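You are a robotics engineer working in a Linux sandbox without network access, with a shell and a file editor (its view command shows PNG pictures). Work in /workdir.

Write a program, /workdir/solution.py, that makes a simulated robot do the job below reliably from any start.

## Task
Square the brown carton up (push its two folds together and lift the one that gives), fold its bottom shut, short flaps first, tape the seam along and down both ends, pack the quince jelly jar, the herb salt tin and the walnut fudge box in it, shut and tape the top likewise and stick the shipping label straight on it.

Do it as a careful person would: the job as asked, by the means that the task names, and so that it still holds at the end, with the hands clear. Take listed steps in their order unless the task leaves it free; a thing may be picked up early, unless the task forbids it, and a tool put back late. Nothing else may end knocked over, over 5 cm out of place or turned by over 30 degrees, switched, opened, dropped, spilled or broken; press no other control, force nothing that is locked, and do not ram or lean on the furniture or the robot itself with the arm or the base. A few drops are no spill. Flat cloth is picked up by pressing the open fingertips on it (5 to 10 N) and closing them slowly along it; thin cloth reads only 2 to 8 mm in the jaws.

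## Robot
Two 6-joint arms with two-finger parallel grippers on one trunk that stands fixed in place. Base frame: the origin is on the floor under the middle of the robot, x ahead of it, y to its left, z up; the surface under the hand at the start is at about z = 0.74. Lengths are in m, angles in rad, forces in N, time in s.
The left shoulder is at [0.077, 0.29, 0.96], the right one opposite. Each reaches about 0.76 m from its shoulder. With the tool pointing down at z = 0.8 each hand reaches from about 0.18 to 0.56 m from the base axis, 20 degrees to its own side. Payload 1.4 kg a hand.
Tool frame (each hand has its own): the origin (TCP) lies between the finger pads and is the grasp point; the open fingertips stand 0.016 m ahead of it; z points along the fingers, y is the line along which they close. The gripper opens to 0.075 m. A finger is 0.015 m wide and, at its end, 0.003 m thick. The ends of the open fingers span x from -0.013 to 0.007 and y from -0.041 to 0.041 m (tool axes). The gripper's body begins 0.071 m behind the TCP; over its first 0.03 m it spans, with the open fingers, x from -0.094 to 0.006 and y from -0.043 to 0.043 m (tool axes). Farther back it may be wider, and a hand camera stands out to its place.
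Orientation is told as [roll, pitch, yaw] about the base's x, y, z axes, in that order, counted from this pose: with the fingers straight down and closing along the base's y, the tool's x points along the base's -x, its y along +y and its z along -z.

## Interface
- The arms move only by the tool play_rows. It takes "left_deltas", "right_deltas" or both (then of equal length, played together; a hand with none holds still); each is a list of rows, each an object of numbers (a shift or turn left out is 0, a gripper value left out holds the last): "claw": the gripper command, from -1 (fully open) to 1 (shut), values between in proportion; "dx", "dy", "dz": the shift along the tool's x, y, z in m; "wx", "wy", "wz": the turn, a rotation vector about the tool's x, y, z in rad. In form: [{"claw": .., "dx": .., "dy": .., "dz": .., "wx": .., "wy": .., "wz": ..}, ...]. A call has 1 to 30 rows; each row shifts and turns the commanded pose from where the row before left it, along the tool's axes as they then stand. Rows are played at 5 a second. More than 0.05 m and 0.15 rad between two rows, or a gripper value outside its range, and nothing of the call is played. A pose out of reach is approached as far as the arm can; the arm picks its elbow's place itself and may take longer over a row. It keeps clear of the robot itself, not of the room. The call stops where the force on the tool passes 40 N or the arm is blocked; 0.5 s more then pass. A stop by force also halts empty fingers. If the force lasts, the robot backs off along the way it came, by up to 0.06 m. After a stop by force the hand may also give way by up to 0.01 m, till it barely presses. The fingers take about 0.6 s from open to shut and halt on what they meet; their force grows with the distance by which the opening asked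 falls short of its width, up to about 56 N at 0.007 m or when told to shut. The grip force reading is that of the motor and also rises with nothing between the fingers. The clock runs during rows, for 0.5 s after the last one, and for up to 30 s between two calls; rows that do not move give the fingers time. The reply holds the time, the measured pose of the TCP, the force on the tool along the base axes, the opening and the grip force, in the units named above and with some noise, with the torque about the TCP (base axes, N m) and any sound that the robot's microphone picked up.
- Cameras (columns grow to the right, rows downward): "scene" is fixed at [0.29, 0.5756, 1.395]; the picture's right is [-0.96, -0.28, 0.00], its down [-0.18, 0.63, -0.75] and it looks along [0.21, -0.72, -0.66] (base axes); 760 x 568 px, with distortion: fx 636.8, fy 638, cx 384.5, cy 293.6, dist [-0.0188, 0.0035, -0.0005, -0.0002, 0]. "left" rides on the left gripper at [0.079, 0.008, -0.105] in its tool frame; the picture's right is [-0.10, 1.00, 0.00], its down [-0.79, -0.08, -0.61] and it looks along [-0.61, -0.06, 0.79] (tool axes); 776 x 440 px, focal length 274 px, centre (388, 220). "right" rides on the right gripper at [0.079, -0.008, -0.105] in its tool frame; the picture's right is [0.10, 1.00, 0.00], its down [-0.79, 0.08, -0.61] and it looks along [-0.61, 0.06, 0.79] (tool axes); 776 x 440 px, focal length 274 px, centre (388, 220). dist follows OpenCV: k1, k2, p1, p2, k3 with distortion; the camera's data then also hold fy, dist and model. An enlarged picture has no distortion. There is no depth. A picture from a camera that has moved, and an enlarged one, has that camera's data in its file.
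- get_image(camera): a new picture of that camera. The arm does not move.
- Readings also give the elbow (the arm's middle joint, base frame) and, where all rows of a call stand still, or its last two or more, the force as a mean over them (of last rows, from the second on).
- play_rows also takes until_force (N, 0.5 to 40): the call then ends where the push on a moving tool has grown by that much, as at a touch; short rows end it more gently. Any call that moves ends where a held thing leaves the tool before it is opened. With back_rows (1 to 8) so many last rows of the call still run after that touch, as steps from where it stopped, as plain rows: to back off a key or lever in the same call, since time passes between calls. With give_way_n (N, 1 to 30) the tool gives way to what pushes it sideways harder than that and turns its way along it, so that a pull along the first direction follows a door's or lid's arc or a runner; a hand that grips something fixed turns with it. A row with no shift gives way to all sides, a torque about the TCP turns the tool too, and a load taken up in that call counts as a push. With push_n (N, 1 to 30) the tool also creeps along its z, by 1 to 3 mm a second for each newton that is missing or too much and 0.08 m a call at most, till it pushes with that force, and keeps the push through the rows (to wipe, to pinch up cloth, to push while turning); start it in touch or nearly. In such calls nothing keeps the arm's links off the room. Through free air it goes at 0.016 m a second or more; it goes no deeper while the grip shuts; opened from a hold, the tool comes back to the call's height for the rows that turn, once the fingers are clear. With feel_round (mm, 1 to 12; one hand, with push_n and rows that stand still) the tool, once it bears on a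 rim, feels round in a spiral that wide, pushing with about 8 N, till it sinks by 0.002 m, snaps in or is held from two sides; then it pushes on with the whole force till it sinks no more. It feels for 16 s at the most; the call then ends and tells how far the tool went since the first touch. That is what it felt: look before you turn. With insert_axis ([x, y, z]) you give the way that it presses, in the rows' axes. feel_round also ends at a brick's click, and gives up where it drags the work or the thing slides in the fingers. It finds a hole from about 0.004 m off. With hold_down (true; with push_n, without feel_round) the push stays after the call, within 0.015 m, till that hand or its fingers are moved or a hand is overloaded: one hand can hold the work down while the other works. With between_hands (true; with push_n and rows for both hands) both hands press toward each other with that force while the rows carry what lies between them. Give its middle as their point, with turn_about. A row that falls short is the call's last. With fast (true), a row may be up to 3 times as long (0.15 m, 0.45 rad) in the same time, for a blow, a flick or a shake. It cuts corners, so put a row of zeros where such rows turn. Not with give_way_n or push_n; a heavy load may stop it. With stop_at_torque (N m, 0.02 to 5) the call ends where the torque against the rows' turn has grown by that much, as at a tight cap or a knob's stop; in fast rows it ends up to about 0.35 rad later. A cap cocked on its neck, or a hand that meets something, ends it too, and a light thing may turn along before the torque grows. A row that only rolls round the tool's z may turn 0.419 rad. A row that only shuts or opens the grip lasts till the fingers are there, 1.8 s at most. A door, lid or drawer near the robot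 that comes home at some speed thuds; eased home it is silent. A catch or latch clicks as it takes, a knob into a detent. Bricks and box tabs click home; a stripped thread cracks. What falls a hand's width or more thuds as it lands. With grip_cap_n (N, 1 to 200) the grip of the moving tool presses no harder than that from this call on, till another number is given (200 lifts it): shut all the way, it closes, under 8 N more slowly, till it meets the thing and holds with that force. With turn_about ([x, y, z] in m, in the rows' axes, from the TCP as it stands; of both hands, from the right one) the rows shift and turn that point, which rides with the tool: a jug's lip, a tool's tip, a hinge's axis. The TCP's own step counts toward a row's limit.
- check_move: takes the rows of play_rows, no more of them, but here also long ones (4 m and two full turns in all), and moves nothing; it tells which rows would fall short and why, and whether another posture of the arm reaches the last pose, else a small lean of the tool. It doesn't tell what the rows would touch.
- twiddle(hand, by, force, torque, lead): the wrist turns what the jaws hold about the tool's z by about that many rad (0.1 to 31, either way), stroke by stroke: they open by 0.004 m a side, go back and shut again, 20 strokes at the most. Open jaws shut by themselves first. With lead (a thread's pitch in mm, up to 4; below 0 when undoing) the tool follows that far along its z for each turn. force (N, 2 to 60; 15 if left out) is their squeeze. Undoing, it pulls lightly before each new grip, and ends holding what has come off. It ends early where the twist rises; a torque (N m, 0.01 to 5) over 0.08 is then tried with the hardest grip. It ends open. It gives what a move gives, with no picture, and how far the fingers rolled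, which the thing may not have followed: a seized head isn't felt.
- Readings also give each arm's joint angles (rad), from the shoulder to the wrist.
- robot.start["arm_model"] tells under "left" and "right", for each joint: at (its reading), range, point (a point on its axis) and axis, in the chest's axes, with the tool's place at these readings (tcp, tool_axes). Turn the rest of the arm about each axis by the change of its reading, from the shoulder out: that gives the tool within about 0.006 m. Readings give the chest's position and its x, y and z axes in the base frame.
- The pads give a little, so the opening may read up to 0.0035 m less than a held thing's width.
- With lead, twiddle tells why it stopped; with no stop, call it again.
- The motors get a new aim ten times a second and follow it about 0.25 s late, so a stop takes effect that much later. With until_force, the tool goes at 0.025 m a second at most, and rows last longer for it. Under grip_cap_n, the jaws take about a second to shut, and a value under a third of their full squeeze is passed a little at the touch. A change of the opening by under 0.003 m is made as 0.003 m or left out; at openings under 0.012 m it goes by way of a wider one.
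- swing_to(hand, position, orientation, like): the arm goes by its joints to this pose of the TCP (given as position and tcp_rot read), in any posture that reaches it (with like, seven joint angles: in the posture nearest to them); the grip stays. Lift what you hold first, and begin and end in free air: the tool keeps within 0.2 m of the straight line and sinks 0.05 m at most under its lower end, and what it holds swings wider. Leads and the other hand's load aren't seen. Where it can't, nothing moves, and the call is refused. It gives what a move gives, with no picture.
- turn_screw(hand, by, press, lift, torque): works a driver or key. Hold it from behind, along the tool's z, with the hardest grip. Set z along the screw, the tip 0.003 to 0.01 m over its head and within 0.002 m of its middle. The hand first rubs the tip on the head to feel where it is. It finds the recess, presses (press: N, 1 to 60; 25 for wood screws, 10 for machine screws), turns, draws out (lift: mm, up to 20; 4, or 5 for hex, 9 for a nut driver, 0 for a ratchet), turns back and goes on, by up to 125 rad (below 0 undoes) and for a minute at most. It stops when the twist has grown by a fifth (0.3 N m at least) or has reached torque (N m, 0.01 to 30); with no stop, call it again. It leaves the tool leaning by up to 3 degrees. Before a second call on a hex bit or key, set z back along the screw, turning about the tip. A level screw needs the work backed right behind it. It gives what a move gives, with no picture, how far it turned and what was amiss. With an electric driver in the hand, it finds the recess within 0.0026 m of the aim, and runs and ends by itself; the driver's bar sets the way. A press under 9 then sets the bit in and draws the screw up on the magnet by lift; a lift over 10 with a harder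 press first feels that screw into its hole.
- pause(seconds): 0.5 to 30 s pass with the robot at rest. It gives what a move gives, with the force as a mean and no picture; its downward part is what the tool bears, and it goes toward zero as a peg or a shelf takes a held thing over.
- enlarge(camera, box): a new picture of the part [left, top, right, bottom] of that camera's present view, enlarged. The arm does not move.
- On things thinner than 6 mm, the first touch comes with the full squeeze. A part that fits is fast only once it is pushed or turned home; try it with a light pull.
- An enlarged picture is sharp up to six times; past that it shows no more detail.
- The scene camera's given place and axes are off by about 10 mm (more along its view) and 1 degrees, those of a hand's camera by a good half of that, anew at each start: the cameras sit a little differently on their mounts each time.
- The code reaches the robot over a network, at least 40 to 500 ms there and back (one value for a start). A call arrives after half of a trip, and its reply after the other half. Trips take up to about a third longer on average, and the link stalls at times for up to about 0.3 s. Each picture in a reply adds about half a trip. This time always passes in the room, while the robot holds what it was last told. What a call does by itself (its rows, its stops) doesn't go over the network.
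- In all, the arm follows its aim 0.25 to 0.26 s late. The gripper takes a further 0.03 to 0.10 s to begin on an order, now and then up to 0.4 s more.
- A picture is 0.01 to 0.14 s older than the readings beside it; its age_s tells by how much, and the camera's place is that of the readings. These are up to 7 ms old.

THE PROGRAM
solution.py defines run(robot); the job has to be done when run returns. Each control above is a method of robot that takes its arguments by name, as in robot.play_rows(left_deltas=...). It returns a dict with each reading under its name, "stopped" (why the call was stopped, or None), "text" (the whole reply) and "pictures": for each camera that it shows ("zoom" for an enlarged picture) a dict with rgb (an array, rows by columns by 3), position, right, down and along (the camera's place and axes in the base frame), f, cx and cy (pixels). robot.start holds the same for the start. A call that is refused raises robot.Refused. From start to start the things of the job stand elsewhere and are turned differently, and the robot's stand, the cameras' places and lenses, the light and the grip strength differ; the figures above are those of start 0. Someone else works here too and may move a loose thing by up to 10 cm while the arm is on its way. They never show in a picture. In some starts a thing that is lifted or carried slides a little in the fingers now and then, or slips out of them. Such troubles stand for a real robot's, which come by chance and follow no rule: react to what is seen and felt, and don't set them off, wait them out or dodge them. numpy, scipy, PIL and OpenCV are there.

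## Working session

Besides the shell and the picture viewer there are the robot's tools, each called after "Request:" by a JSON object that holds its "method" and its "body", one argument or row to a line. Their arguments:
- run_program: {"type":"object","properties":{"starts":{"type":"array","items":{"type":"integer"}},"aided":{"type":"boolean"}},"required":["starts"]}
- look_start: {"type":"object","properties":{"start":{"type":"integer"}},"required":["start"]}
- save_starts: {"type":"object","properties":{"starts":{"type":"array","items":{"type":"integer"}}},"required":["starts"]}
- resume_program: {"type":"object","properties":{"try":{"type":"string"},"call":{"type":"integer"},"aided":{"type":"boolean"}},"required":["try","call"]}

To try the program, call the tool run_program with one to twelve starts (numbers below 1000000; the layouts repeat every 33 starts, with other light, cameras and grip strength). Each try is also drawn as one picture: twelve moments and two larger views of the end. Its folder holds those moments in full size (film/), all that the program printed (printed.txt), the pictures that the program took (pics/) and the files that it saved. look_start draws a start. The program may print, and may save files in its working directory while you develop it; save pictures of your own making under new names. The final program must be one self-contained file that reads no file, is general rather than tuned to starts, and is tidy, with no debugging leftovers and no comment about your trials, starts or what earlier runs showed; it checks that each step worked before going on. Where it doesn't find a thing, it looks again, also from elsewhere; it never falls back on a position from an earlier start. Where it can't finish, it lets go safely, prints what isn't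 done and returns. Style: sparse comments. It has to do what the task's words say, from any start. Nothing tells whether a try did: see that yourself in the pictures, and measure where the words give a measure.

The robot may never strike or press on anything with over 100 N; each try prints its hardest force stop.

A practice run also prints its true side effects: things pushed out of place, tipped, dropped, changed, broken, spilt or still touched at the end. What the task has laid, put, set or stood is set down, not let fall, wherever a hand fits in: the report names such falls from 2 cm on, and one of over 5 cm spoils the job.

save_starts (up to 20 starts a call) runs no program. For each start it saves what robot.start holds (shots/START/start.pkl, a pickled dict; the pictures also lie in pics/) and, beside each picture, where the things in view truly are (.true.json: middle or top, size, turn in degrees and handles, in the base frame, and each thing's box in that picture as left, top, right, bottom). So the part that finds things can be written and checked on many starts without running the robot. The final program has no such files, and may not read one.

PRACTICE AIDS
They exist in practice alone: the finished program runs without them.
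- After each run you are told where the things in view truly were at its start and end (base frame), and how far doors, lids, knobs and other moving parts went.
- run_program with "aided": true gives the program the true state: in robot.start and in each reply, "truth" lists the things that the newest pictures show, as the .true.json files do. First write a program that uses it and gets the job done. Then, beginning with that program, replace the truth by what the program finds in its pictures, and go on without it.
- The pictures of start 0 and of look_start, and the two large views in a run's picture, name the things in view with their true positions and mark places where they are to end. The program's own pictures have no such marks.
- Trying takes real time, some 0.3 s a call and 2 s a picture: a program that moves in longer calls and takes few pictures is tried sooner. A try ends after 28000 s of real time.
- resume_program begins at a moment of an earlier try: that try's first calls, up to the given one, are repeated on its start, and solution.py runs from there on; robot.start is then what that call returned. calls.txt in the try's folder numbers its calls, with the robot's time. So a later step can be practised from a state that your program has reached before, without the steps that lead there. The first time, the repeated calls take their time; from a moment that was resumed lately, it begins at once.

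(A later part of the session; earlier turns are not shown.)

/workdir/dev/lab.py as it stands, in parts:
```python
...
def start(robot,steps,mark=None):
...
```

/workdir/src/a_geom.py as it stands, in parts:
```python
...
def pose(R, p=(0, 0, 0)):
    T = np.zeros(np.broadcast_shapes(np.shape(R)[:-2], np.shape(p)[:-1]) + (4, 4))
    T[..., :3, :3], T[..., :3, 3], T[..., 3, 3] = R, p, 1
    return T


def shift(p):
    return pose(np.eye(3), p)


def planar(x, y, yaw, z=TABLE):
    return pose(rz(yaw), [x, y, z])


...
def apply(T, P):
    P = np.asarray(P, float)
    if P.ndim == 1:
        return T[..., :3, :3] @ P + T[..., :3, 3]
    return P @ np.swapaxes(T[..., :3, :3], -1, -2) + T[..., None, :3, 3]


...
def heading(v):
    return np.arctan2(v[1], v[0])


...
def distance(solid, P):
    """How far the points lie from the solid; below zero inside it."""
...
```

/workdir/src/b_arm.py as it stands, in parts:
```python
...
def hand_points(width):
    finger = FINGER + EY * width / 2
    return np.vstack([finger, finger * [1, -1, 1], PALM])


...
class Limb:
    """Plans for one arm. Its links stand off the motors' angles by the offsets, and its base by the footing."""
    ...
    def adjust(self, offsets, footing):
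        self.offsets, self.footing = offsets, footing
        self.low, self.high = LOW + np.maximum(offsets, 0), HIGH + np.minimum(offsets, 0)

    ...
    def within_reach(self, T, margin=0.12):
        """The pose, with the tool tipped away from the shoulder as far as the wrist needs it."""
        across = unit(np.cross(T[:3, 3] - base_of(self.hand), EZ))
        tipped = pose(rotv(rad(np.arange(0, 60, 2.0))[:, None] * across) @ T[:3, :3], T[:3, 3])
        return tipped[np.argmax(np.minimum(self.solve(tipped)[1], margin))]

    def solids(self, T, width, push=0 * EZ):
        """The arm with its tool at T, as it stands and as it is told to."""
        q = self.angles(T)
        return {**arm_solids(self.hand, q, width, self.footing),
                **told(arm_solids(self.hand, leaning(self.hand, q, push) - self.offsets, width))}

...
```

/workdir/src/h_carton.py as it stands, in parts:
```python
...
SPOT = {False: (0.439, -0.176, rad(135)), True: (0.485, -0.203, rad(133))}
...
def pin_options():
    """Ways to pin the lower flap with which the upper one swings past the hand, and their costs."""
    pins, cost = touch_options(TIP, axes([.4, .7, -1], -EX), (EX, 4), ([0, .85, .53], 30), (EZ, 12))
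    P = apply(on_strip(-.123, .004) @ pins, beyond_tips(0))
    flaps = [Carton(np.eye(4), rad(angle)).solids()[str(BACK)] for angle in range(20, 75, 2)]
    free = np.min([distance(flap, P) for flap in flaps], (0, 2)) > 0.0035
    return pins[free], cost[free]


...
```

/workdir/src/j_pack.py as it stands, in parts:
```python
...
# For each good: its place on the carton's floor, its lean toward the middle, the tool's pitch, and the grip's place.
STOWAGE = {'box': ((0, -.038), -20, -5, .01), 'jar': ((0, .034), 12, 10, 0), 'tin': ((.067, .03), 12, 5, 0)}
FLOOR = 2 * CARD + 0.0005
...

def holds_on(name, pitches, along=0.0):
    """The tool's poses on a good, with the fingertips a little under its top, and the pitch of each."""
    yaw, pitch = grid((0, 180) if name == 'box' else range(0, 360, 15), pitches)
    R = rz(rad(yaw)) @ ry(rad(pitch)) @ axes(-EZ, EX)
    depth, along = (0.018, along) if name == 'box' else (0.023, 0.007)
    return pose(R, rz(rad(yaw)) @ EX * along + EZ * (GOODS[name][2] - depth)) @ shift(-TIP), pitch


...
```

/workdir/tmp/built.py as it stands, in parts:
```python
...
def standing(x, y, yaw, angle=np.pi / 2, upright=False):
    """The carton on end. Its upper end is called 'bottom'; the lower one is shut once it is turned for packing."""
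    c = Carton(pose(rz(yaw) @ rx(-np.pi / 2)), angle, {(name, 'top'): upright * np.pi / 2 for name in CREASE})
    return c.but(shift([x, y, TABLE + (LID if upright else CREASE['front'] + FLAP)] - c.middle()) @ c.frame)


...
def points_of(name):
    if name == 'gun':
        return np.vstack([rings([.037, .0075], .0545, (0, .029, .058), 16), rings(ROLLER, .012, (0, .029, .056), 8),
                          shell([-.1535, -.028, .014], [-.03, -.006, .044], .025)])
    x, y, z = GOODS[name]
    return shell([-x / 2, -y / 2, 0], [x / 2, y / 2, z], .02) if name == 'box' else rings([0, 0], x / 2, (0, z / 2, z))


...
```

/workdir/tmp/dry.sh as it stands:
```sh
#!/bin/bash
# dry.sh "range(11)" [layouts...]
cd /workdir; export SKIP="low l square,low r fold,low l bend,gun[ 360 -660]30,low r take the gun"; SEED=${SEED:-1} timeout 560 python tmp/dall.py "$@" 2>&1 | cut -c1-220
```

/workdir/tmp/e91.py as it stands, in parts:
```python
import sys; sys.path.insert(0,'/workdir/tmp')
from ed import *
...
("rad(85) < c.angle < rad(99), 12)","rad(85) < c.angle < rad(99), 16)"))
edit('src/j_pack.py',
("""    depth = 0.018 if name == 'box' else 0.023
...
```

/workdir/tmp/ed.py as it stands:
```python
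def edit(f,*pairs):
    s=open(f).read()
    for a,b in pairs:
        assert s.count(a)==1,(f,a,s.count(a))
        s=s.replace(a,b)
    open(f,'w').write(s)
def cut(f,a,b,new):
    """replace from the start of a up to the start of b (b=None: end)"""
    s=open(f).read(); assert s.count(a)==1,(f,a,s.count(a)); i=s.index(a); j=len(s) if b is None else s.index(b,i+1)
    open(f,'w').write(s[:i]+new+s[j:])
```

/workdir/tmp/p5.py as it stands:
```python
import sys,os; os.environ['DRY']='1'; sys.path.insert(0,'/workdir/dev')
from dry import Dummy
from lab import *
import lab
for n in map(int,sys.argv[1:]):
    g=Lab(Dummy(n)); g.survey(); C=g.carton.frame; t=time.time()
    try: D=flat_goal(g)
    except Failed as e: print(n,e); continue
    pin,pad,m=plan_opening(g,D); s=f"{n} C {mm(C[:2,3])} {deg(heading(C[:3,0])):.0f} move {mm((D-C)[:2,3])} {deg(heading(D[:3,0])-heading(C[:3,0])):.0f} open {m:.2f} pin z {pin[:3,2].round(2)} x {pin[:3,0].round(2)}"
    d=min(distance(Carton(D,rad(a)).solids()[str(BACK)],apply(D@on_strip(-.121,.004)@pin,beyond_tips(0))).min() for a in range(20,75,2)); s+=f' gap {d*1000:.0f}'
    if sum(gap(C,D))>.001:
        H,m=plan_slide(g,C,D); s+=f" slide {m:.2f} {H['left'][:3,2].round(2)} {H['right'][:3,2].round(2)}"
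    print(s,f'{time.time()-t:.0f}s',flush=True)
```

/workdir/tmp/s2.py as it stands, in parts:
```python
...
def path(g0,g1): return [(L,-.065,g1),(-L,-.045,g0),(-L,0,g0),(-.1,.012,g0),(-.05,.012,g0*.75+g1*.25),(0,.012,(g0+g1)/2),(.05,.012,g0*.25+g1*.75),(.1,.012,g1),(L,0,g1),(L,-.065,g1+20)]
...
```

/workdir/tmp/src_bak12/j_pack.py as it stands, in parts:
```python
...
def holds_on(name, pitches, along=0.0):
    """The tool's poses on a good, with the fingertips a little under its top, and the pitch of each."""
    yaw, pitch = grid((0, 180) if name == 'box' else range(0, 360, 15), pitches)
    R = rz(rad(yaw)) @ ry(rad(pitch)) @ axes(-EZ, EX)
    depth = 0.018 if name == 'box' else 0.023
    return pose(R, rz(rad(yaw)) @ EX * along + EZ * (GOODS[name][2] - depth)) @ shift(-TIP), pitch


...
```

```bash
cd /workdir; sed -i 's/(\[0, .85, .53\], 30), (EZ, 12))/([0, .85, .53], 18), (EZ, 12))/' src/h_carton.py; cat > tmp/p6.py <<'EOF'
import sys,os; os.environ['DRY']='1'; sys.path.insert(0,'/workdir/dev')
from lab import *
c=standing(*SPOT[True],upright=True); lid=c.lid(); floor=planar(*lid[:2,3],heading(lid[:3,0]),TABLE+FLOOR)
for name,((x,y),lean,p0,along) in STOWAGE.items():
  for pitch in (p0,p0-5,p0-10):
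   for off in (0,6):
    arm=Limb('right'); arm.adjust(rad([0,0,0,-off,0,0]),np.eye(4))
    H=holds_on(name,[pitch],along)[0][0]; edge=-np.sign(y)*GOODS[name][1]/2*EY; out=[]
    for up,part in ((.198,0),(.15,0),(.1,.3),(.06,.75),(.015,1),(-.002,1)):
        T0=floor@shift(np.array([x,y*part,up])+edge)@pose(rx(rad(lean)*part))@shift(-edge)@H; T=arm.within_reach(T0)
        P=hand_points(GOODS[name][1]+.01*(up<0)); d={k:distance(v,apply(T,P)) for k,v in c.solids().items()}; k=min(d,key=lambda k:d[k].min())
        G=T@inv(H); gd=min(distance(v,apply(G,points_of(name))).min() for k2,v in c.solids().items() if 'top' not in k2)
        out.append(f"{deg(gap(T,T0)[1]):.0f}° {d[k].min()*1000:.0f}{k[2:3]} g{gd*1000:.0f}")
    print(name,pitch,off,*out,sep=' | ')
EOF
python tmp/p6.py; (python tmp/p5.py $(seq 0 2 32) > tmp/o1.txt 2>&1 &) ; python tmp/p5.py $(seq 1 2 32) > tmp/o2.txt 2>&1; sleep 10; sort -n tmp/o1.txt tmp/o2.txt | grep -v "move \[0 0\] 0 open 1.00 pin z \[ 0.31"
```

```text
box | -5 | 0 | 10° 61b g49 | 4° 42b g45 | 0° 14l g36 | 0° 8l g21 | 0° 8l g13 | 0° 8l g13
box | -5 | 6 | 14° 60b g47 | 8° 41b g43 | 0° 14l g36 | 0° 8l g21 | 0° 8l g13 | 0° 8l g13
box | -10 | 0 | 14° 60b g47 | 6° 40b g44 | 0° 8l g36 | 0° 1l g21 | 0° 1l g13 | 0° 1f g13
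box | -10 | 6 | 16° 60b g46 | 10° 39b g42 | 0° 8l g36 | 0° 1l g21 | 0° 1l g13 | 0° 1f g13
box | -15 | 0 | 16° 60b g46 | 10° 37b g43 | 0° 0l g36 | 0° 0l g21 | 0° 0f g13 | 0° 0f g13
box | -15 | 6 | 20° 61b g45 | 12° 36b g42 | 2° 1l g35 | 0° 0l g21 | 0° 0f g13 | 0° 0f g13
jar | 10 | 0 | 8° 85b g47 | 2° 51b g43 | 0° 33b g35 | 0° 17b g21 | 0° 7r g13 | 0° 3r g13
jar | 10 | 6 | 12° 84b g46 | 4° 51b g41 | 0° 33b g35 | 0° 17b g21 | 0° 7r g13 | 0° 3r g13
jar | 5 | 0 | 10° 84b g46 | 4° 51b g41 | 0° 33b g35 | 0° 18b g21 | 0° 13b g13 | 0° 5r g13
jar | 5 | 6 | 14° 84b g46 | 6° 51b g39 | 2° 32b g37 | 2° 16b g23 | 0° 13b g13 | 0° 5r g13
jar | 0 | 0 | 12° 84b g46 | 6° 51b g39 | 2° 32b g37 | 2° 16b g23 | 0° 13b g13 | 0° 4r g13
jar | 0 | 6 | 16° 83b g45 | 10° 51b g36 | 6° 30b g39 | 4° 14b g25 | 2° 11b g15 | 0° 4r g13
tin | 5 | 0 | 6° 68r g31 | 0° 32r g12 | 0° 24r g12 | 0° 16b g12 | 0° 15b g12 | 0° 4r g12
tin | 5 | 6 | 10° 66r g32 | 2° 32r g13 | 0° 24r g12 | 0° 16b g12 | 0° 15b g12 | 0° 4r g12
tin | 0 | 0 | 8° 67r g31 | 0° 32r g12 | 0° 27r g12 | 0° 16b g12 | 0° 15b g12 | 0° 5r g12
tin | 0 | 6 | 12° 66r g32 | 4° 31r g13 | 0° 27r g12 | 0° 16b g12 | 0° 15b g12 | 0° 5r g12
tin | -5 | 0 | 10° 67r g32 | 2° 32r g13 | 0° 27r g12 | 0° 15b g12 | 0° 13b g12 | 0° 8b g12
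tin | -5 | 6 | 12° 66r g32 | 6° 31r g14 | 2° 26b g12 | 0° 15b g12 | 0° 13b g12 | 0° 8b g12
0 C [514 -99] -78 move [0 0] 0 open 0.94 pin z [ 0.31  0.54 -0.78] x [-0.95  0.18 -0.26] gap 6 0s
1 C [445 -71] -110 move [0 0] 0 open 1.00 pin z [ 0.41  0.52 -0.75] x [-0.91  0.23 -0.34] gap 8 0s
2 C [ 441 -183] -95 move [0 0] 0 open 1.00 pin z [ 0.63  0.35 -0.69] x [-0.77  0.39 -0.5 ] gap 4 0s
3 C [ 445 -167] -90 move [0 0] 0 open 0.99 pin z [ 0.63  0.35 -0.69] x [-0.77  0.39 -0.5 ] gap 4 0s
4 C [ 491 -227] -78 move [-13   1] -10 open 1.00 pin z [ 0.46  0.48 -0.75] x [-0.88  0.32 -0.34] gap 7 slide 0.99 [ 0.08  0.72 -0.69] [-0.19  0.45 -0.87] 1s
5 C [ 521 -193] -63 move [23  7] -20 open 1.00 pin z [ 0.5   0.5  -0.71] x [-0.86  0.28 -0.42] gap 8 slide 0.79 [ 0.33  0.41 -0.85] [-0.01  0.64 -0.77] 3s
7 C [ 436 -164] -112 move [0 0] 0 open 1.00 pin z [ 0.5   0.5  -0.71] x [-0.86  0.28 -0.42] gap 8 0s
10 C [ 390 -141] -98 move [37 -3] -10 open 1.00 pin z [ 0.63  0.35 -0.69] x [-0.77  0.39 -0.5 ] gap 4 slide 1.00 [ 0.24  0.22 -0.95] [-0.24  0.   -0.97] 1s
11 C [ 408 -154] -63 move [36 35] -10 open 1.00 pin z [ 0.36  0.51 -0.78] x [-0.93  0.12 -0.35] gap 2 slide 1.00 [ 0.24  0.11 -0.96] [-0.16  0.22 -0.96] 2s
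14 C [438 -75] -79 move [0 0] 0 open 0.99 pin z [ 0.66  0.28 -0.69] x [-0.73  0.47 -0.5 ] gap 3 0s
17 C [ 475 -179] -75 move [ 0 30] 0 open 0.97 pin z [ 0.41  0.52 -0.75] x [-0.91  0.23 -0.34] gap 8 slide 1.00 [ 0.22  0.24 -0.95] [-0.2   0.35 -0.92] 1s
18 C [ 413 -213] -83 move [25 30] 0 open 0.99 pin z [ 0.66  0.28 -0.69] x [-0.73  0.47 -0.5 ] gap 3 slide 0.97 [ 0.16  0.43 -0.89] [-0.24  0.   -0.97] 1s
20 C [427 -97] -85 move [0 0] 0 open 0.44 pin z [ 0.66  0.28 -0.69] x [-0.73  0.47 -0.5 ] gap 3 0s
21 C [419 -21] -63 move [0 0] 0 open 0.84 pin z [ 0.17  0.55 -0.82] x [-0.98  0.17 -0.08] gap 5 0s
22 C [ 478 -128] -61 move [11  5] -10 open 1.00 pin z [ 0.41  0.52 -0.75] x [-0.91  0.23 -0.34] gap 8 slide 1.00 [ 0.24  0.   -0.97] [-0.16  0.53 -0.84] 2s
24 the flat carton lies out of reach
25 C [446 -51] -60 move [-25   0] 0 open 0.77 pin z [ 0.27  0.53 -0.8 ] x [-0.96  0.23 -0.17] gap 5 slide 1.00 [ 0.24  0.   -0.97] [-0.12  0.34 -0.93] 1s
28 C [ 502 -115] -70 move [12  3] -10 open 0.97 pin z [ 0.31  0.54 -0.78] x [-0.95  0.18 -0.26] gap 6 slide 0.99 [ 0.08  0.72 -0.69] [-0.19  0.45 -0.87] 1s
30 C [ 446 -157] -74 move [ 0 30] 0 open 1.00 pin z [ 0.36  0.51 -0.78] x [-0.93  0.12 -0.35] gap 2 slide 1.00 [ 0.24  0.   -0.97] [-0.24  0.22 -0.95] 1s
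32 C [ 522 -169] -85 move [0 0] 0 open 1.00 pin z [ 0.41  0.52 -0.75] x [-0.91  0.23 -0.34] gap 8 0s
```

```bash
cd /workdir; cat > tmp/e92.py <<'EOF'
import sys; sys.path.insert(0,'/workdir/tmp')
from ed import *
edit('src/j_pack.py',
("'jar': ((0, .034), 12, 10, 0), 'tin': ((.067, .03), 12, 5, 0)}","'jar': ((0, .034), 12, 5, .007), 'tin': ((.067, .03), 12, 0, .007)}"),
("""    depth, along = (0.018, along) if name == 'box' else (0.023, 0.007)
""","""    depth = 0.018 if name == 'box' else 0.023
"""),
("def holds_on(name, pitches, along=0.0):","def holds_on(name, pitches, along=0.007):"))
EOF
python tmp/e92.py; cat > solution.py <<'EOF'
import sys; sys.path.insert(0,'/workdir/dev')
from lab import *
def run(robot): start(robot,range(3))
EOF
tmp/dry.sh "range(11)" 2 10 16 18 5 | tail -30
```

```text
2 (18s,739s): off [-4 -1] [-1 -1]; box[330 100]; jar[310 -20]; tin[310 -20]
10 (20s,740s): off [ 0 -2] [4 0]; gun[ 380 -660]30; jar[330 220]; slide[37 -3]-10; jar[310 -20]; tin[310 -20]
16 (18s,733s): off [-7  0] [ 4 -2]; gun[ 360 -660]40; box[350 -40]; jar[370 -20]; tin[370 -20]; CLOSE sweep 276 {'l:sheet ': 0}
18 (21s,779s): off [-7  1] [2 1]; gun[ 360 -660]10; jar[330 180]; slide[25 30]0; box[310 -20]; jar[310 -20]; tin[310 -20]; CLOSE sweep 276 {'l:sheet ': 2}
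5 (24s,766s): off [0 0] [4 0]; gun[ 400 -660]10; slide[23  7]-20; CLOSE turn_over 355 {'l:box ': 2, 'l:jar ': 2}; box[410   0]; jar[430   0]; tin[430   0]
```

Request:
{"method": "run_program", "body": {
  "starts": [134,135,136,137,142,110,146,117,152,157,114,115],
  "aided": true
}}

```text
start 134: the program ran to its end; ended at 351 s after 212 calls; force stops 0; side effects: none; picture: runs/090_start134/film.png
truly, at the start (base frame, m): brown carton middle [0.441, -0.183, 0.742], turned -95.0 degrees; quince jelly jar middle [0.452, 0.032, 0.777], turned -88.0 degrees; brown carton inside top [0.394, -0.178, 0.816], turned -95.0 degrees; herb salt tin middle [0.469, 0.134, 0.77], turned -97.0 degrees; walnut fudge box middle [0.365, 0.072, 0.758], turned -101.0 degrees; shipping label middle [0.55, 0.042, 0.815], turned -82.0 degrees; brown carton front bottom flap middle [0.351, -0.174, 0.742], turned to 0.0 degrees (shut 90.0, open 0.0); brown carton left bottom flap middle [0.358, -0.142, 0.748], turned to 0.0 degrees (shut 90.0, open 0.0); brown carton back bottom flap middle [0.337, -0.319, 0.751], turned to 0.0 degrees (shut 90.0, open 0.0); brown carton left wall middle [0.444, -0.15, 0.748], turned to 2.0 degrees (shut 90.0, open 0.0); brown carton back wall middle [0.427, -0.327, 0.751], turned to 178.0 degrees (shut 90.0, open 0.0); brown carton right bottom flap middle [0.338, -0.351, 0.744], turned to -0.0 degrees (shut 90.0, open 0.0); brown carton right wall middle [0.424, -0.36, 0.744], turned to 2.0 degrees (shut 90.0, open 0.0); brown carton left top flap middle [0.529, -0.158, 0.748], turned to 0.0 degrees (shut 90.0, open 0.0); brown carton front top flap middle [0.53, -0.191, 0.742], turned to 0.0 degrees (shut 90.0,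 open 0.0); brown carton back top flap middle [0.517, -0.335, 0.751], turned to 0.0 degrees (shut 90.0, open 0.0)
truly, at the end (base frame, m): brown carton middle [0.482, -0.129, 0.866], turned 122.0 degrees; quince jelly jar middle [0.452, 0.032, 0.777], turned -88.0 degrees; brown carton inside top [0.419, -0.169, 0.914], turned 122.0 degrees; shipping label middle [0.55, 0.042, 0.815], turned -82.0 degrees; brown carton back bottom flap middle [0.349, -0.204, 0.956], turned to -5.8 degrees (shut 90.0, open 0.0); brown carton right bottom flap middle [0.361, -0.076, 0.953], turned to 1.2 degrees (shut 90.0, open 0.0); brown carton front bottom flap middle [0.485, -0.127, 0.956], turned to -5.3 degrees (shut 90.0, open 0.0); brown carton left bottom flap middle [0.474, -0.257, 0.953], turned to -1.2 degrees (shut 90.0, open 0.0); brown carton back wall middle [0.353, -0.202, 0.866], turned to 92.9 degrees (shut 90.0, open 0.0); brown carton right wall middle [0.36, -0.076, 0.866], turned to 87.1 degrees (shut 90.0, open 0.0); brown carton left wall middle [0.474, -0.256, 0.866], turned to 87.1 degrees (shut 90.0, open 0.0); brown carton right top flap middle [0.361, -0.076, 0.78], turned to 1.0 degrees (shut 90.0, open 0.0); brown carton front top flap middle [0.481, -0.13, 0.776], turned to 1.4 degrees (shut 90.0, open 0.0); brown carton back top flap middle [0.352, -0.203, 0.776], turned to -0.6 degrees (shut 90.0, open 0.0); label stand middle [0.579, 0.047, 0.777], turned -82.0 degrees; brown carton left top flap middle [0.475, -0.257, 0.78], turned to -1.3 degrees (shut 90.0, open 0.0)
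truly, parts that move: brown carton front bottom flap turns from 90 (shut) to 0 (open) degrees: 0 at the start, -16.7 to 0 on the way, -5.3 at the end; brown carton left bottom flap turns from 90 (shut) to 0 (open) degrees: 0 at the start, -6.8 to 4.9 on the way, -1.2 at the end; brown carton back bottom flap turns from 90 (shut) to 0 (open) degrees: 0 at the start, -17.3 to 1.3 on the way, -5.8 at the end; brown carton left wall turns from 90 (shut) to 0 (open) degrees: 2 at the start, 2 to 135 on the way, 87.1 at the end; brown carton back wall turns from 90 (shut) to 0 (open) degrees: 178 at the start, 45 to 178 on the way, 92.9 at the end; brown carton right bottom flap turns from 90 (shut) to 0 (open) degrees: -0 at the start, -0.1 to 3.8 on the way, 1.2 at the end; brown carton right wall turns from 90 (shut) to 0 (open) degrees: 2 at the start, 2 to 135 on the way, 87.1 at the end; brown carton left top flap turns from 90 (shut) to 0 (open) degrees: 0 at the start, -1.4 to 0 on the way, -1.3 at the end

start 135: the program ran to its end; ended at 628 s after 309 calls; force stops 0; side effects: none; picture: runs/090_start135/film.png
truly, at the start (base frame, m): brown carton middle [0.445, -0.167, 0.742], turned -90.0 degrees; quince jelly jar middle [0.446, 0.01, 0.777], turned -90.0 degrees; brown carton inside top [0.398, -0.167, 0.816], turned -90.0 degrees; herb salt tin middle [0.446, 0.11, 0.77], turned -90.0 degrees; walnut fudge box middle [0.317, 0.093, 0.758], turned 64.0 degrees; shipping label middle [0.559, 0.05, 0.815], turned -90.0 degrees; brown carton left bottom flap middle [0.359, -0.135, 0.748], turned to 0.0 degrees (shut 90.0, open 0.0); brown carton front bottom flap middle [0.355, -0.167, 0.742], turned to 0.0 degrees (shut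 90.0, open 0.0); brown carton back bottom flap middle [0.355, -0.312, 0.751], turned to 0.0 degrees (shut 90.0, open 0.0); brown carton left wall middle [0.445, -0.135, 0.748], turned to 2.0 degrees (shut 90.0, open 0.0); brown carton right bottom flap middle [0.359, -0.345, 0.744], turned to -0.0 degrees (shut 90.0, open 0.0); brown carton back wall middle [0.445, -0.312, 0.751], turned to 178.0 degrees (shut 90.0, open 0.0); brown carton right wall middle [0.445, -0.345, 0.744], turned to 2.0 degrees (shut 90.0, open 0.0); brown carton left top flap middle [0.532, -0.135, 0.748], turned to 0.0 degrees (shut 90.0, open 0.0); brown carton front top flap middle [0.536, -0.167, 0.742], turned to 0.0 degrees (shut 90.0, open 0.0); brown carton back top flap middle [0.535, -0.312, 0.751], turned to 0.0 degrees (shut 90.0, open 0.0)
truly, at the end (base frame, m): brown carton middle [0.484, -0.125, 0.866], turned 122.0 degrees; brown carton inside top [0.421, -0.164, 0.914], turned 122.0 degrees; walnut fudge box middle [0.317, 0.093, 0.758], turned 64.0 degrees; shipping label middle [0.559, 0.05, 0.815], turned -90.0 degrees; brown carton back bottom flap middle [0.352, -0.199, 0.956], turned to -4.6 degrees (shut 90.0, open 0.0); brown carton right bottom flap middle [0.364, -0.071, 0.953], turned to 0.9 degrees (shut 90.0, open 0.0); brown carton front bottom flap middle [0.487, -0.123, 0.956], turned to -5.9 degrees (shut 90.0, open 0.0); brown carton left bottom flap middle [0.475, -0.253, 0.953], turned to -1.0 degrees (shut 90.0, open 0.0); brown carton back wall middle [0.354, -0.197, 0.866], turned to 92.7 degrees (shut 90.0, open 0.0); brown carton right wall middle [0.363, -0.07, 0.866], turned to 87.3 degrees (shut 90.0, open 0.0); brown carton left wall middle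 [0.475, -0.253, 0.866], turned to 87.3 degrees (shut 90.0, open 0.0); brown carton right top flap middle [0.364, -0.071, 0.78], turned to 0.8 degrees (shut 90.0, open 0.0); brown carton front top flap middle [0.483, -0.126, 0.776], turned to 1.2 degrees (shut 90.0, open 0.0); brown carton back top flap middle [0.354, -0.198, 0.776], turned to -0.3 degrees (shut 90.0, open 0.0); brown carton left top flap middle [0.475, -0.253, 0.78], turned to -1.3 degrees (shut 90.0, open 0.0)
truly, parts that move: brown carton left bottom flap turns from 90 (shut) to 0 (open) degrees: 0 at the start, -6.9 to 4.1 on the way, -1 at the end; brown carton front bottom flap turns from 90 (shut) to 0 (open) degrees: 0 at the start, -17.3 to 0.1 on the way, -5.9 at the end; brown carton back bottom flap turns from 90 (shut) to 0 (open) degrees: 0 at the start, -16.1 to 0.7 on the way, -4.6 at the end; brown carton left wall turns from 90 (shut) to 0 (open) degrees: 2 at the start, 2 to 135 on the way, 87.3 at the end; brown carton right bottom flap turns from 90 (shut) to 0 (open) degrees: -0 at the start, -0.1 to 6.2 on the way, 0.9 at the end; brown carton back wall turns from 90 (shut) to 0 (open) degrees: 178 at the start, 45 to 178 on the way, 92.7 at the end; brown carton right wall turns from 90 (shut) to 0 (open) degrees: 2 at the start, 2 to 135 on the way, 87.3 at the end; brown carton left top flap turns from 90 (shut) to 0 (open) degrees: 0 at the start, -1.4 to 0 on the way, -1.3 at the end

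start 136: the program ran to its end; ended at 306 s after 164 calls; force stops 0; side effects: none; picture: runs/090_start136/film.png
truly, at the start (base frame, m): brown carton middle [0.491, -0.227, 0.742], turned -78.0 degrees; quince jelly jar middle [0.43, -0.026, 0.777], turned -83.0 degrees; brown carton inside top [0.445, -0.237, 0.816], turned -78.0 degrees; herb salt tin middle [0.452, 0.089, 0.77], turned -75.0 degrees; walnut fudge box middle [0.325, -0.05, 0.758], turned 148.0 degrees; shipping label middle [0.554, -0.035, 0.815], turned -88.0 degrees; brown carton left bottom flap middle [0.4, -0.213, 0.748], turned to 0.0 degrees (shut 90.0, open 0.0); brown carton front bottom flap middle [0.403, -0.246, 0.742], turned to 0.0 degrees (shut 90.0, open 0.0); brown carton back bottom flap middle [0.433, -0.387, 0.751], turned to 0.0 degrees (shut 90.0, open 0.0); brown carton left wall middle [0.484, -0.195, 0.748], turned to 2.0 degrees (shut 90.0, open 0.0); brown carton back wall middle [0.521, -0.369, 0.751], turned to 178.0 degrees (shut 90.0, open 0.0); brown carton left top flap middle [0.569, -0.177, 0.748], turned to 0.0 degrees (shut 90.0, open 0.0); brown carton front top flap middle [0.579, -0.208, 0.742], turned to 0.0 degrees (shut 90.0, open 0.0); red tape gun middle [0.452, -0.558, 0.769], turned -2.0 degrees; brown carton back top flap middle [0.609, -0.35, 0.751], turned to 0.0 degrees (shut 90.0, open 0.0)
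truly, at the end (base frame, m): brown carton middle [0.49, -0.122, 0.866], turned 122.0 degrees; quince jelly jar middle [0.35, 0.083, 0.777], turned -72.0 degrees; brown carton inside top [0.427, -0.162, 0.914], turned 122.0 degrees; herb salt tin middle [0.452, 0.089, 0.77], turned -75.0 degrees; shipping label middle [0.554, -0.035, 0.815], turned -88.0 degrees; brown carton back bottom flap middle [0.356, -0.193, 0.956], turned to -4.4 degrees (shut 90.0, open 0.0); brown carton front bottom flap middle [0.494, -0.12, 0.956], turned to -7.3 degrees (shut 90.0, open 0.0); brown carton right bottom flap middle [0.367, -0.067, 0.953], turned to 1.1 degrees (shut 90.0, open 0.0); brown carton back wall middle [0.358, -0.192, 0.866], turned to 94.6 degrees (shut 90.0, open 0.0); brown carton left bottom flap middle [0.481, -0.247, 0.953], turned to 0.0 degrees (shut 90.0, open 0.0); brown carton right wall middle [0.367, -0.067, 0.866], turned to 85.4 degrees (shut 90.0, open 0.0); brown carton left wall middle [0.481, -0.247, 0.866], turned to 85.4 degrees (shut 90.0, open 0.0); brown carton front top flap middle [0.489, -0.122, 0.776], turned to 1.1 degrees (shut 90.0, open 0.0); brown carton right top flap middle [0.367, -0.067, 0.78], turned to 0.5 degrees (shut 90.0, open 0.0); brown carton back top flap middle [0.359, -0.192, 0.776], turned to 0.2 degrees (shut 90.0, open 0.0); label stand middle [0.584, -0.034, 0.777], turned -88.0 degrees
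truly, parts that move: brown carton left bottom flap turns from 90 (shut) to 0 (open) degrees: 0 at the start, 0 to 0 on the way, 0 at the end; brown carton front bottom flap turns from 90 (shut) to 0 (open) degrees: 0 at the start, -19.1 to 0 on the way, -7.3 at the end; brown carton back bottom flap turns from 90 (shut) to 0 (open) degrees: 0 at the start, -15.2 to 0 on the way, -4.4 at the end; brown carton left wall turns from 90 (shut) to 0 (open) degrees: 2 at the start, 2 to 135 on the way, 85.4 at the end; brown carton back wall turns from 90 (shut) to 0 (open) degrees: 178 at the start, 45 to 178 on the way, 94.6 at the end; brown carton left top flap turns from 90 (shut) to 0 (open) degrees: 0 at the start, -0.9 to 0 on the way, -0.8 at the end; brown carton front top flap turns from 90 (shut) to 0 (open) degrees: 0 at the start, 0 to 2.7 on the way, 1.1 at the end; brown carton back top flap turns from 90 (shut) to 0 (open) degrees: 0 at the start, 0 to 0.2 on the way, 0.2 at the end

start 137: the program ran to its end; ended at 251 s after 152 calls; force stops 0; side effects: none; picture: runs/090_start137/film.png
truly, at the start (base frame, m): brown carton middle [0.521, -0.193, 0.742], turned -63.0 degrees; quince jelly jar middle [0.48, 0.084, 0.777], turned -100.0 degrees; brown carton inside top [0.479, -0.214, 0.816], turned -63.0 degrees; herb salt tin middle [0.509, 0.181, 0.77], turned -92.0 degrees; walnut fudge box middle [0.391, 0.123, 0.758], turned -75.0 degrees; shipping label middle [0.624, 0.106, 0.815], turned -102.0 degrees; brown carton left bottom flap middle [0.429, -0.202, 0.748], turned to 0.0 degrees (shut 90.0, open 0.0); brown carton front bottom flap middle [0.441, -0.233, 0.742], turned to 0.0 degrees (shut 90.0, open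 0.0); brown carton left wall middle [0.506, -0.164, 0.748], turned to 2.0 degrees (shut 90.0, open 0.0); brown carton back bottom flap middle [0.506, -0.363, 0.751], turned to 0.0 degrees (shut 90.0, open 0.0); brown carton left top flap middle [0.583, -0.125, 0.748], turned to 0.0 degrees (shut 90.0, open 0.0); brown carton back wall middle [0.586, -0.322, 0.751], turned to 178.0 degrees (shut 90.0, open 0.0); brown carton front top flap middle [0.601, -0.152, 0.742], turned to 0.0 degrees (shut 90.0, open 0.0); brown carton back top flap middle [0.667, -0.282, 0.751], turned to 0.0 degrees (shut 90.0, open 0.0); red tape gun middle [0.552, -0.523, 0.769], turned 23.0 degrees
truly, at the end (base frame, m): brown carton middle [0.481, -0.123, 0.866], turned 122.0 degrees; quince jelly jar middle [0.48, 0.084, 0.777], turned -100.0 degrees; brown carton inside top [0.418, -0.162, 0.914], turned 122.0 degrees; herb salt tin middle [0.509, 0.181, 0.77], turned -92.0 degrees; walnut fudge box middle [0.391, 0.123, 0.758], turned -75.0 degrees; shipping label middle [0.624, 0.106, 0.815], turned -102.0 degrees; brown carton back bottom flap middle [0.349, -0.196, 0.956], turned to -3.8 degrees (shut 90.0, open 0.0); brown carton front bottom flap middle [0.485, -0.121, 0.956], turned to -6.5 degrees (shut 90.0, open 0.0); brown carton right bottom flap middle [0.36, -0.069, 0.953], turned to 1.0 degrees (shut 90.0, open 0.0); brown carton left bottom flap middle [0.472, -0.249, 0.953], turned to 0.1 degrees (shut 90.0, open 0.0); brown carton back wall middle [0.351, -0.194, 0.866], turned to 93.5 degrees (shut 90.0, open 0.0); brown carton right wall middle [0.359, -0.068, 0.866], turned to 86.5 degrees (shut 90.0, open 0.0); brown carton left wall middle [0.472, -0.249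, 0.866], turned to 86.5 degrees (shut 90.0, open 0.0); brown carton right top flap middle [0.36, -0.069, 0.78], turned to 0.9 degrees (shut 90.0, open 0.0); brown carton front top flap middle [0.48, -0.123, 0.776], turned to 1.1 degrees (shut 90.0, open 0.0); brown carton back top flap middle [0.351, -0.194, 0.776], turned to 0.1 degrees (shut 90.0, open 0.0)
truly, parts that move: brown carton left bottom flap turns from 90 (shut) to 0 (open) degrees: 0 at the start, 0 to 0.4 on the way, 0.1 at the end; brown carton front bottom flap turns from 90 (shut) to 0 (open) degrees: 0 at the start, -18.4 to 0 on the way, -6.5 at the end; brown carton left wall turns from 90 (shut) to 0 (open) degrees: 2 at the start, 2 to 135 on the way, 86.5 at the end; brown carton back bottom flap turns from 90 (shut) to 0 (open) degrees: 0 at the start, -15.6 to 0.1 on the way, -3.8 at the end; brown carton left top flap turns from 90 (shut) to 0 (open) degrees: 0 at the start, -1.3 to 0 on the way, -1.3 at the end; brown carton back wall turns from 90 (shut) to 0 (open) degrees: 178 at the start, 45 to 178 on the way, 93.5 at the end; brown carton front top flap turns from 90 (shut) to 0 (open) degrees: 0 at the start, 0 to 2.7 on the way, 1.1 at the end; brown carton back top flap turns from 90 (shut) to 0 (open) degrees: 0 at the start, -1.5 to 0.1 on the way, 0.1 at the end

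start 142: the program ran to its end; ended at 418 s after 222 calls; force stops 0; side effects: none; picture: runs/090_start142/film.png
truly, at the start (base frame, m): brown carton middle [0.39, -0.141, 0.742], turned -98.0 degrees; quince jelly jar middle [0.41, 0.042, 0.777], turned -102.0 degrees; brown carton inside top [0.343, -0.134, 0.816], turned -98.0 degrees; herb salt tin middle [0.431, 0.174, 0.77], turned -73.0 degrees; walnut fudge box middle [0.298, 0.104, 0.758], turned -179.0 degrees; shipping label middle [0.543, 0.11, 0.815], turned -110.0 degrees; brown carton left bottom flap middle [0.309, -0.097, 0.748], turned to 0.0 degrees (shut 90.0, open 0.0); brown carton front bottom flap middle [0.301, -0.129, 0.742], turned to 0.0 degrees (shut 90.0, open 0.0); brown carton left wall middle [0.394, -0.108, 0.748], turned to 2.0 degrees (shut 90.0, open 0.0); brown carton back bottom flap middle [0.281, -0.272, 0.751], turned to 0.0 degrees (shut 90.0, open 0.0); brown carton back wall middle [0.37, -0.284, 0.751], turned to 178.0 degrees (shut 90.0, open 0.0); brown carton left top flap middle [0.48, -0.12, 0.748], turned to 0.0 degrees (shut 90.0, open 0.0); brown carton right bottom flap middle [0.28, -0.305, 0.744], turned to -0.0 degrees (shut 90.0, open 0.0); brown carton front top flap middle [0.479, -0.153, 0.742], turned to 0.0 degrees (shut 90.0, open 0.0); brown carton right wall middle [0.366, -0.317, 0.744], turned to 2.0 degrees (shut 90.0, open 0.0); brown carton back top flap middle [0.459, -0.297, 0.751], turned to 0.0 degrees (shut 90.0, open 0.0)
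truly, at the end (base frame, m): brown carton middle [0.484, -0.12, 0.866], turned 123.0 degrees; quince jelly jar middle [0.349, 0.241, 0.777], turned -82.0 degrees; brown carton inside top [0.421, -0.16, 0.914], turned 123.0 degrees; herb salt tin middle [0.431, 0.174, 0.77], turned -73.0 degrees; walnut fudge box middle [0.266, 0.167, 0.758], turned 129.0 degrees; shipping label middle [0.543, 0.11, 0.815], turned -110.0 degrees; brown carton back bottom flap middle [0.353, -0.198, 0.956], turned to -5.7 degrees (shut 90.0, open 0.0); brown carton front bottom flap middle [0.488, -0.117, 0.956], turned to -7.8 degrees (shut 90.0, open 0.0); brown carton right bottom flap middle [0.362, -0.069, 0.953], turned to 1.1 degrees (shut 90.0, open 0.0); brown carton left bottom flap middle [0.478, -0.248, 0.953], turned to -1.2 degrees (shut 90.0, open 0.0); brown carton back wall middle [0.356, -0.196, 0.866], turned to 92.5 degrees (shut 90.0, open 0.0); brown carton right wall middle [0.362, -0.068, 0.866], turned to 87.5 degrees (shut 90.0, open 0.0); brown carton left wall middle [0.478, -0.248, 0.866], turned to 87.5 degrees (shut 90.0, open 0.0); brown carton right top flap middle [0.362, -0.069, 0.78], turned to 1.0 degrees (shut 90.0, open 0.0); brown carton front top flap middle [0.483, -0.12, 0.776], turned to 0.7 degrees (shut 90.0, open 0.0); brown carton back top flap middle [0.356, -0.196, 0.776], turned to 0.2 degrees (shut 90.0, open 0.0)
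truly, parts that move: brown carton left bottom flap turns from 90 (shut) to 0 (open) degrees: 0 at the start, -1.3 to 3.9 on the way, -1.2 at the end; brown carton front bottom flap turns from 90 (shut) to 0 (open) degrees: 0 at the start, -19.4 to 0 on the way, -7.8 at the end; brown carton left wall turns from 90 (shut) to 0 (open) degrees: 2 at the start, 2 to 135 on the way, 87.5 at the end; brown carton back bottom flap turns from 90 (shut) to 0 (open) degrees: 0 at the start, -16.9 to 1.2 on the way, -5.7 at the end; brown carton back wall turns from 90 (shut) to 0 (open) degrees: 178 at the start, 45 to 178 on the way, 92.5 at the end; brown carton left top flap turns from 90 (shut) to 0 (open) degrees: 0 at the start, -1.4 to 0 on the way, -1.4 at the end; brown carton right bottom flap turns from 90 (shut) to 0 (open) degrees: -0 at the start, -0 to 3.7 on the way, 1.1 at the end; brown carton front top flap turns from 90 (shut) to 0 (open) degrees: 0 at the start, 0 to 0.7 on the way, 0.7 at the end

start 110: the program ran to its end; ended at 316 s after 167 calls; force stops 0; side effects: none; picture: runs/090_start110/film.png
truly, at the start (base frame, m): brown carton middle [0.408, -0.154, 0.742], turned -63.0 degrees; quince jelly jar middle [0.406, 0.098, 0.777], turned -67.0 degrees; brown carton inside top [0.366, -0.175, 0.816], turned -63.0 degrees; herb salt tin middle [0.418, 0.211, 0.77], turned -56.0 degrees; walnut fudge box middle [0.269, 0.144, 0.758], turned -151.0 degrees; shipping label middle [0.539, 0.139, 0.815], turned -92.0 degrees; brown carton left bottom flap middle [0.316, -0.164, 0.748], turned to 0.0 degrees (shut 90.0, open 0.0); brown carton front bottom flap middle [0.327, -0.195, 0.742], turned to 0.0 degrees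 (shut 90.0, open 0.0); brown carton left wall middle [0.393, -0.125, 0.748], turned to 2.0 degrees (shut 90.0, open 0.0); brown carton back bottom flap middle [0.393, -0.324, 0.751], turned to 0.0 degrees (shut 90.0, open 0.0); brown carton back wall middle [0.473, -0.283, 0.751], turned to 178.0 degrees (shut 90.0, open 0.0); brown carton left top flap middle [0.47, -0.086, 0.748], turned to 0.0 degrees (shut 90.0, open 0.0); brown carton front top flap middle [0.488, -0.113, 0.742], turned to 0.0 degrees (shut 90.0, open 0.0); brown carton back top flap middle [0.553, -0.243, 0.751], turned to 0.0 degrees (shut 90.0, open 0.0); red tape gun middle [0.445, -0.483, 0.769], turned -1.0 degrees
truly, at the end (base frame, m): brown carton middle [0.482, -0.117, 0.866], turned 122.0 degrees; quince jelly jar middle [0.386, 0.123, 0.777], turned -68.0 degrees; brown carton inside top [0.419, -0.156, 0.914], turned 122.0 degrees; herb salt tin middle [0.418, 0.211, 0.77], turned -56.0 degrees; walnut fudge box middle [0.269, 0.144, 0.758], turned -151.0 degrees; shipping label middle [0.539, 0.139, 0.815], turned -92.0 degrees; brown carton back bottom flap middle [0.349, -0.195, 0.956], turned to -7.4 degrees (shut 90.0, open 0.0); brown carton front bottom flap middle [0.483, -0.116, 0.957], turned to -1.5 degrees (shut 90.0, open 0.0); brown carton right bottom flap middle [0.362, -0.064, 0.953], turned to 1.0 degrees (shut 90.0, open 0.0); brown carton left bottom flap middle [0.474, -0.246, 0.953], turned to 0.0 degrees (shut 90.0, open 0.0); brown carton back wall middle [0.353, -0.192, 0.866], turned to 91.5 degrees (shut 90.0, open 0.0); brown carton right wall middle [0.361, -0.064, 0.866], turned to 88.5 degrees (shut 90.0, open 0.0); brown carton left wall middle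 [0.474, -0.245, 0.866], turned to 88.5 degrees (shut 90.0, open 0.0); brown carton right top flap middle [0.362, -0.064, 0.78], turned to 1.0 degrees (shut 90.0, open 0.0); brown carton front top flap middle [0.481, -0.117, 0.776], turned to 0.8 degrees (shut 90.0, open 0.0); brown carton back top flap middle [0.353, -0.192, 0.776], turned to -0.1 degrees (shut 90.0, open 0.0)
truly, parts that move: brown carton left bottom flap turns from 90 (shut) to 0 (open) degrees: 0 at the start, 0 to 0 on the way, 0 at the end; brown carton front bottom flap turns from 90 (shut) to 0 (open) degrees: 0 at the start, -14.8 to 0.2 on the way, -1.5 at the end; brown carton left wall turns from 90 (shut) to 0 (open) degrees: 2 at the start, 2 to 135 on the way, 88.5 at the end; brown carton back bottom flap turns from 90 (shut) to 0 (open) degrees: 0 at the start, -19.3 to 0 on the way, -7.4 at the end; brown carton back wall turns from 90 (shut) to 0 (open) degrees: 178 at the start, 45 to 178 on the way, 91.5 at the end; brown carton left top flap turns from 90 (shut) to 0 (open) degrees: 0 at the start, -1.4 to 0 on the way, -1.2 at the end; brown carton front top flap turns from 90 (shut) to 0 (open) degrees: 0 at the start, 0 to 2.3 on the way, 0.8 at the end; brown carton back top flap turns from 90 (shut) to 0 (open) degrees: 0 at the start, -0.2 to 0 on the way, -0.1 at the end

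start 146: the program ran to its end; ended at 374 s after 195 calls; force stops 0; side effects: none; picture: runs/090_start146/film.png
truly, at the start (base frame, m): brown carton middle [0.438, -0.075, 0.742], turned -79.0 degrees; quince jelly jar middle [0.455, 0.098, 0.777], turned -113.0 degrees; brown carton inside top [0.391, -0.083, 0.816], turned -79.0 degrees; herb salt tin middle [0.482, 0.192, 0.77], turned -78.0 degrees; walnut fudge box middle [0.341, 0.183, 0.758], turned -23.0 degrees; shipping label middle [0.593, 0.167, 0.815], turned -99.0 degrees; brown carton front bottom flap middle [0.349, -0.091, 0.742], turned to 0.0 degrees (shut 90.0, open 0.0); brown carton left bottom flap middle [0.347, -0.059, 0.748], turned to 0.0 degrees (shut 90.0, open 0.0); brown carton back bottom flap middle [0.376, -0.234, 0.751], turned to 0.0 degrees (shut 90.0, open 0.0); brown carton left wall middle [0.431, -0.043, 0.748], turned to 2.0 degrees (shut 90.0, open 0.0); brown carton right bottom flap middle [0.386, -0.265, 0.744], turned to -0.0 degrees (shut 90.0, open 0.0); brown carton back wall middle [0.464, -0.217, 0.751], turned to 178.0 degrees (shut 90.0, open 0.0); brown carton right wall middle [0.471, -0.249, 0.744], turned to 2.0 degrees (shut 90.0, open 0.0); brown carton left top flap middle [0.516, -0.026, 0.748], turned to 0.0 degrees (shut 90.0, open 0.0); brown carton front top flap middle [0.526, -0.058, 0.742], turned to 0.0 degrees (shut 90.0, open 0.0); brown carton back top flap middle [0.553, -0.2, 0.751], turned to 0.0 degrees (shut 90.0, open 0.0)
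truly, at the end (base frame, m): brown carton middle [0.482, -0.117, 0.866], turned 122.0 degrees; brown carton inside top [0.419, -0.157, 0.914], turned 122.0 degrees; shipping label middle [0.593, 0.167, 0.815], turned -99.0 degrees; brown carton back bottom flap middle [0.349, -0.193, 0.956], turned to -6.1 degrees (shut 90.0, open 0.0); brown carton front bottom flap middle [0.485, -0.115, 0.956], turned to -5.9 degrees (shut 90.0, open 0.0); brown carton right bottom flap middle [0.361, -0.065, 0.953], turned to 1.2 degrees (shut 90.0, open 0.0); brown carton left bottom flap middle [0.474, -0.245, 0.953], turned to 0.3 degrees (shut 90.0, open 0.0); brown carton back wall middle [0.353, -0.191, 0.866], turned to 92.7 degrees (shut 90.0, open 0.0); brown carton right wall middle [0.36, -0.064, 0.866], turned to 87.3 degrees (shut 90.0, open 0.0); brown carton left wall middle [0.474, -0.245, 0.866], turned to 87.3 degrees (shut 90.0, open 0.0); brown carton right top flap middle [0.361, -0.065, 0.78], turned to 1.0 degrees (shut 90.0, open 0.0); brown carton front top flap middle [0.481, -0.118, 0.776], turned to 0.9 degrees (shut 90.0, open 0.0); brown carton back top flap middle [0.352, -0.192, 0.776], turned to -0.7 degrees (shut 90.0, open 0.0); brown carton left top flap middle [0.475, -0.245, 0.78], turned to -1.3 degrees (shut 90.0, open 0.0); label stand middle [0.622, 0.162, 0.777], turned -99.0 degrees; carton leaflet middle [0.826, -0.112, 0.873], turned -88.0 degrees
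truly, parts that move: brown carton front bottom flap turns from 90 (shut) to 0 (open) degrees: 0 at the start, -16.9 to 0.2 on the way, -5.9 at the end; brown carton left bottom flap turns from 90 (shut) to 0 (open) degrees: 0 at the start, 0 to 0.5 on the way, 0.3 at the end; brown carton back bottom flap turns from 90 (shut) to 0 (open) degrees: 0 at the start, -17.9 to 0 on the way, -6.1 at the end; brown carton left wall turns from 90 (shut) to 0 (open) degrees: 2 at the start, 2 to 135 on the way, 87.3 at the end; brown carton right bottom flap turns from 90 (shut) to 0 (open) degrees: -0 at the start, -0.1 to 3.3 on the way, 1.2 at the end; brown carton back wall turns from 90 (shut) to 0 (open) degrees: 178 at the start, 45 to 178 on the way, 92.7 at the end; brown carton right wall turns from 90 (shut) to 0 (open) degrees: 2 at the start, 2 to 135 on the way, 87.3 at the end; brown carton left top flap turns from 90 (shut) to 0 (open) degrees: 0 at the start, -1.4 to 0 on the way, -1.3 at the end

start 117: the program ran to its end; ended at 415 s after 234 calls; force stops 0; side effects: none; picture: runs/090_start117/film.png
truly, at the start (base frame, m): brown carton middle [0.413, -0.213, 0.742], turned -83.0 degrees; quince jelly jar middle [0.396, 0.01, 0.777], turned -90.0 degrees; brown carton inside top [0.367, -0.219, 0.816], turned -83.0 degrees; herb salt tin middle [0.423, 0.139, 0.77], turned -85.0 degrees; walnut fudge box middle [0.293, 0.052, 0.758], turned 30.0 degrees; shipping label middle [0.496, 0.036, 0.815], turned -111.0 degrees; brown carton left bottom flap middle [0.324, -0.191, 0.748], turned to 0.0 degrees (shut 90.0, open 0.0); brown carton front bottom flap middle [0.324, -0.224, 0.742], turned to 0.0 degrees (shut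 90.0, open 0.0); brown carton left wall middle [0.41, -0.181, 0.748], turned to 2.0 degrees (shut 90.0, open 0.0); brown carton left top flap middle [0.495, -0.171, 0.748], turned to 0.0 degrees (shut 90.0, open 0.0); brown carton back bottom flap middle [0.341, -0.368, 0.751], turned to 0.0 degrees (shut 90.0, open 0.0); brown carton front top flap middle [0.503, -0.203, 0.742], turned to 0.0 degrees (shut 90.0, open 0.0); brown carton back wall middle [0.431, -0.357, 0.751], turned to 178.0 degrees (shut 90.0, open 0.0); brown carton right bottom flap middle [0.349, -0.4, 0.744], turned to -0.0 degrees (shut 90.0, open 0.0); brown carton right wall middle [0.435, -0.39, 0.744], turned to 2.0 degrees (shut 90.0, open 0.0); brown carton back top flap middle [0.52, -0.346, 0.751], turned to 0.0 degrees (shut 90.0, open 0.0)
truly, at the end (base frame, m): brown carton middle [0.481, -0.119, 0.866], turned 122.0 degrees; quince jelly jar middle [0.328, 0.186, 0.777], turned -100.0 degrees; brown carton inside top [0.418, -0.158, 0.914], turned 122.0 degrees; walnut fudge box middle [0.293, 0.052, 0.758], turned 30.0 degrees; brown carton back bottom flap middle [0.345, -0.191, 0.956], turned to -7.8 degrees (shut 90.0, open 0.0); brown carton front bottom flap middle [0.482, -0.118, 0.957], turned to -1.5 degrees (shut 90.0, open 0.0); brown carton right bottom flap middle [0.36, -0.063, 0.953], turned to 1.0 degrees (shut 90.0, open 0.0); brown carton left bottom flap middle [0.471, -0.245, 0.953], turned to -0.6 degrees (shut 90.0, open 0.0); brown carton back wall middle [0.349, -0.188, 0.866], turned to 94.0 degrees (shut 90.0, open 0.0); brown carton right wall middle [0.359, -0.063, 0.866], turned to 86.0 degrees (shut 90.0, open 0.0); brown carton left wall middle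 [0.471, -0.245, 0.866], turned to 86.0 degrees (shut 90.0, open 0.0); brown carton front top flap middle [0.481, -0.119, 0.776], turned to 0.5 degrees (shut 90.0, open 0.0); brown carton back top flap middle [0.349, -0.188, 0.776], turned to -0.0 degrees (shut 90.0, open 0.0); brown carton left top flap middle [0.471, -0.245, 0.78], turned to -1.3 degrees (shut 90.0, open 0.0)
truly, parts that move: brown carton left bottom flap turns from 90 (shut) to 0 (open) degrees: 0 at the start, -0.6 to 17.5 on the way, -0.6 at the end; brown carton front bottom flap turns from 90 (shut) to 0 (open) degrees: 0 at the start, -13.4 to 1 on the way, -1.5 at the end; brown carton left wall turns from 90 (shut) to 0 (open) degrees: 2 at the start, 2 to 135 on the way, 86 at the end; brown carton left top flap turns from 90 (shut) to 0 (open) degrees: 0 at the start, -1.4 to 9.5 on the way, -1.3 at the end; brown carton back bottom flap turns from 90 (shut) to 0 (open) degrees: 0 at the start, -20.4 to 3.6 on the way, -7.8 at the end; brown carton front top flap turns from 90 (shut) to 0 (open) degrees: 0 at the start, 0 to 0.9 on the way, 0.5 at the end; brown carton back wall turns from 90 (shut) to 0 (open) degrees: 178 at the start, 45 to 178 on the way, 94 at the end; brown carton right bottom flap turns from 90 (shut) to 0 (open) degrees: -0 at the start, -0.2 to 8.4 on the way, 1 at the end

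start 152: the program ran to its end; ended at 245 s after 153 calls; force stops 0; side effects: none; picture: runs/090_start152/film.png
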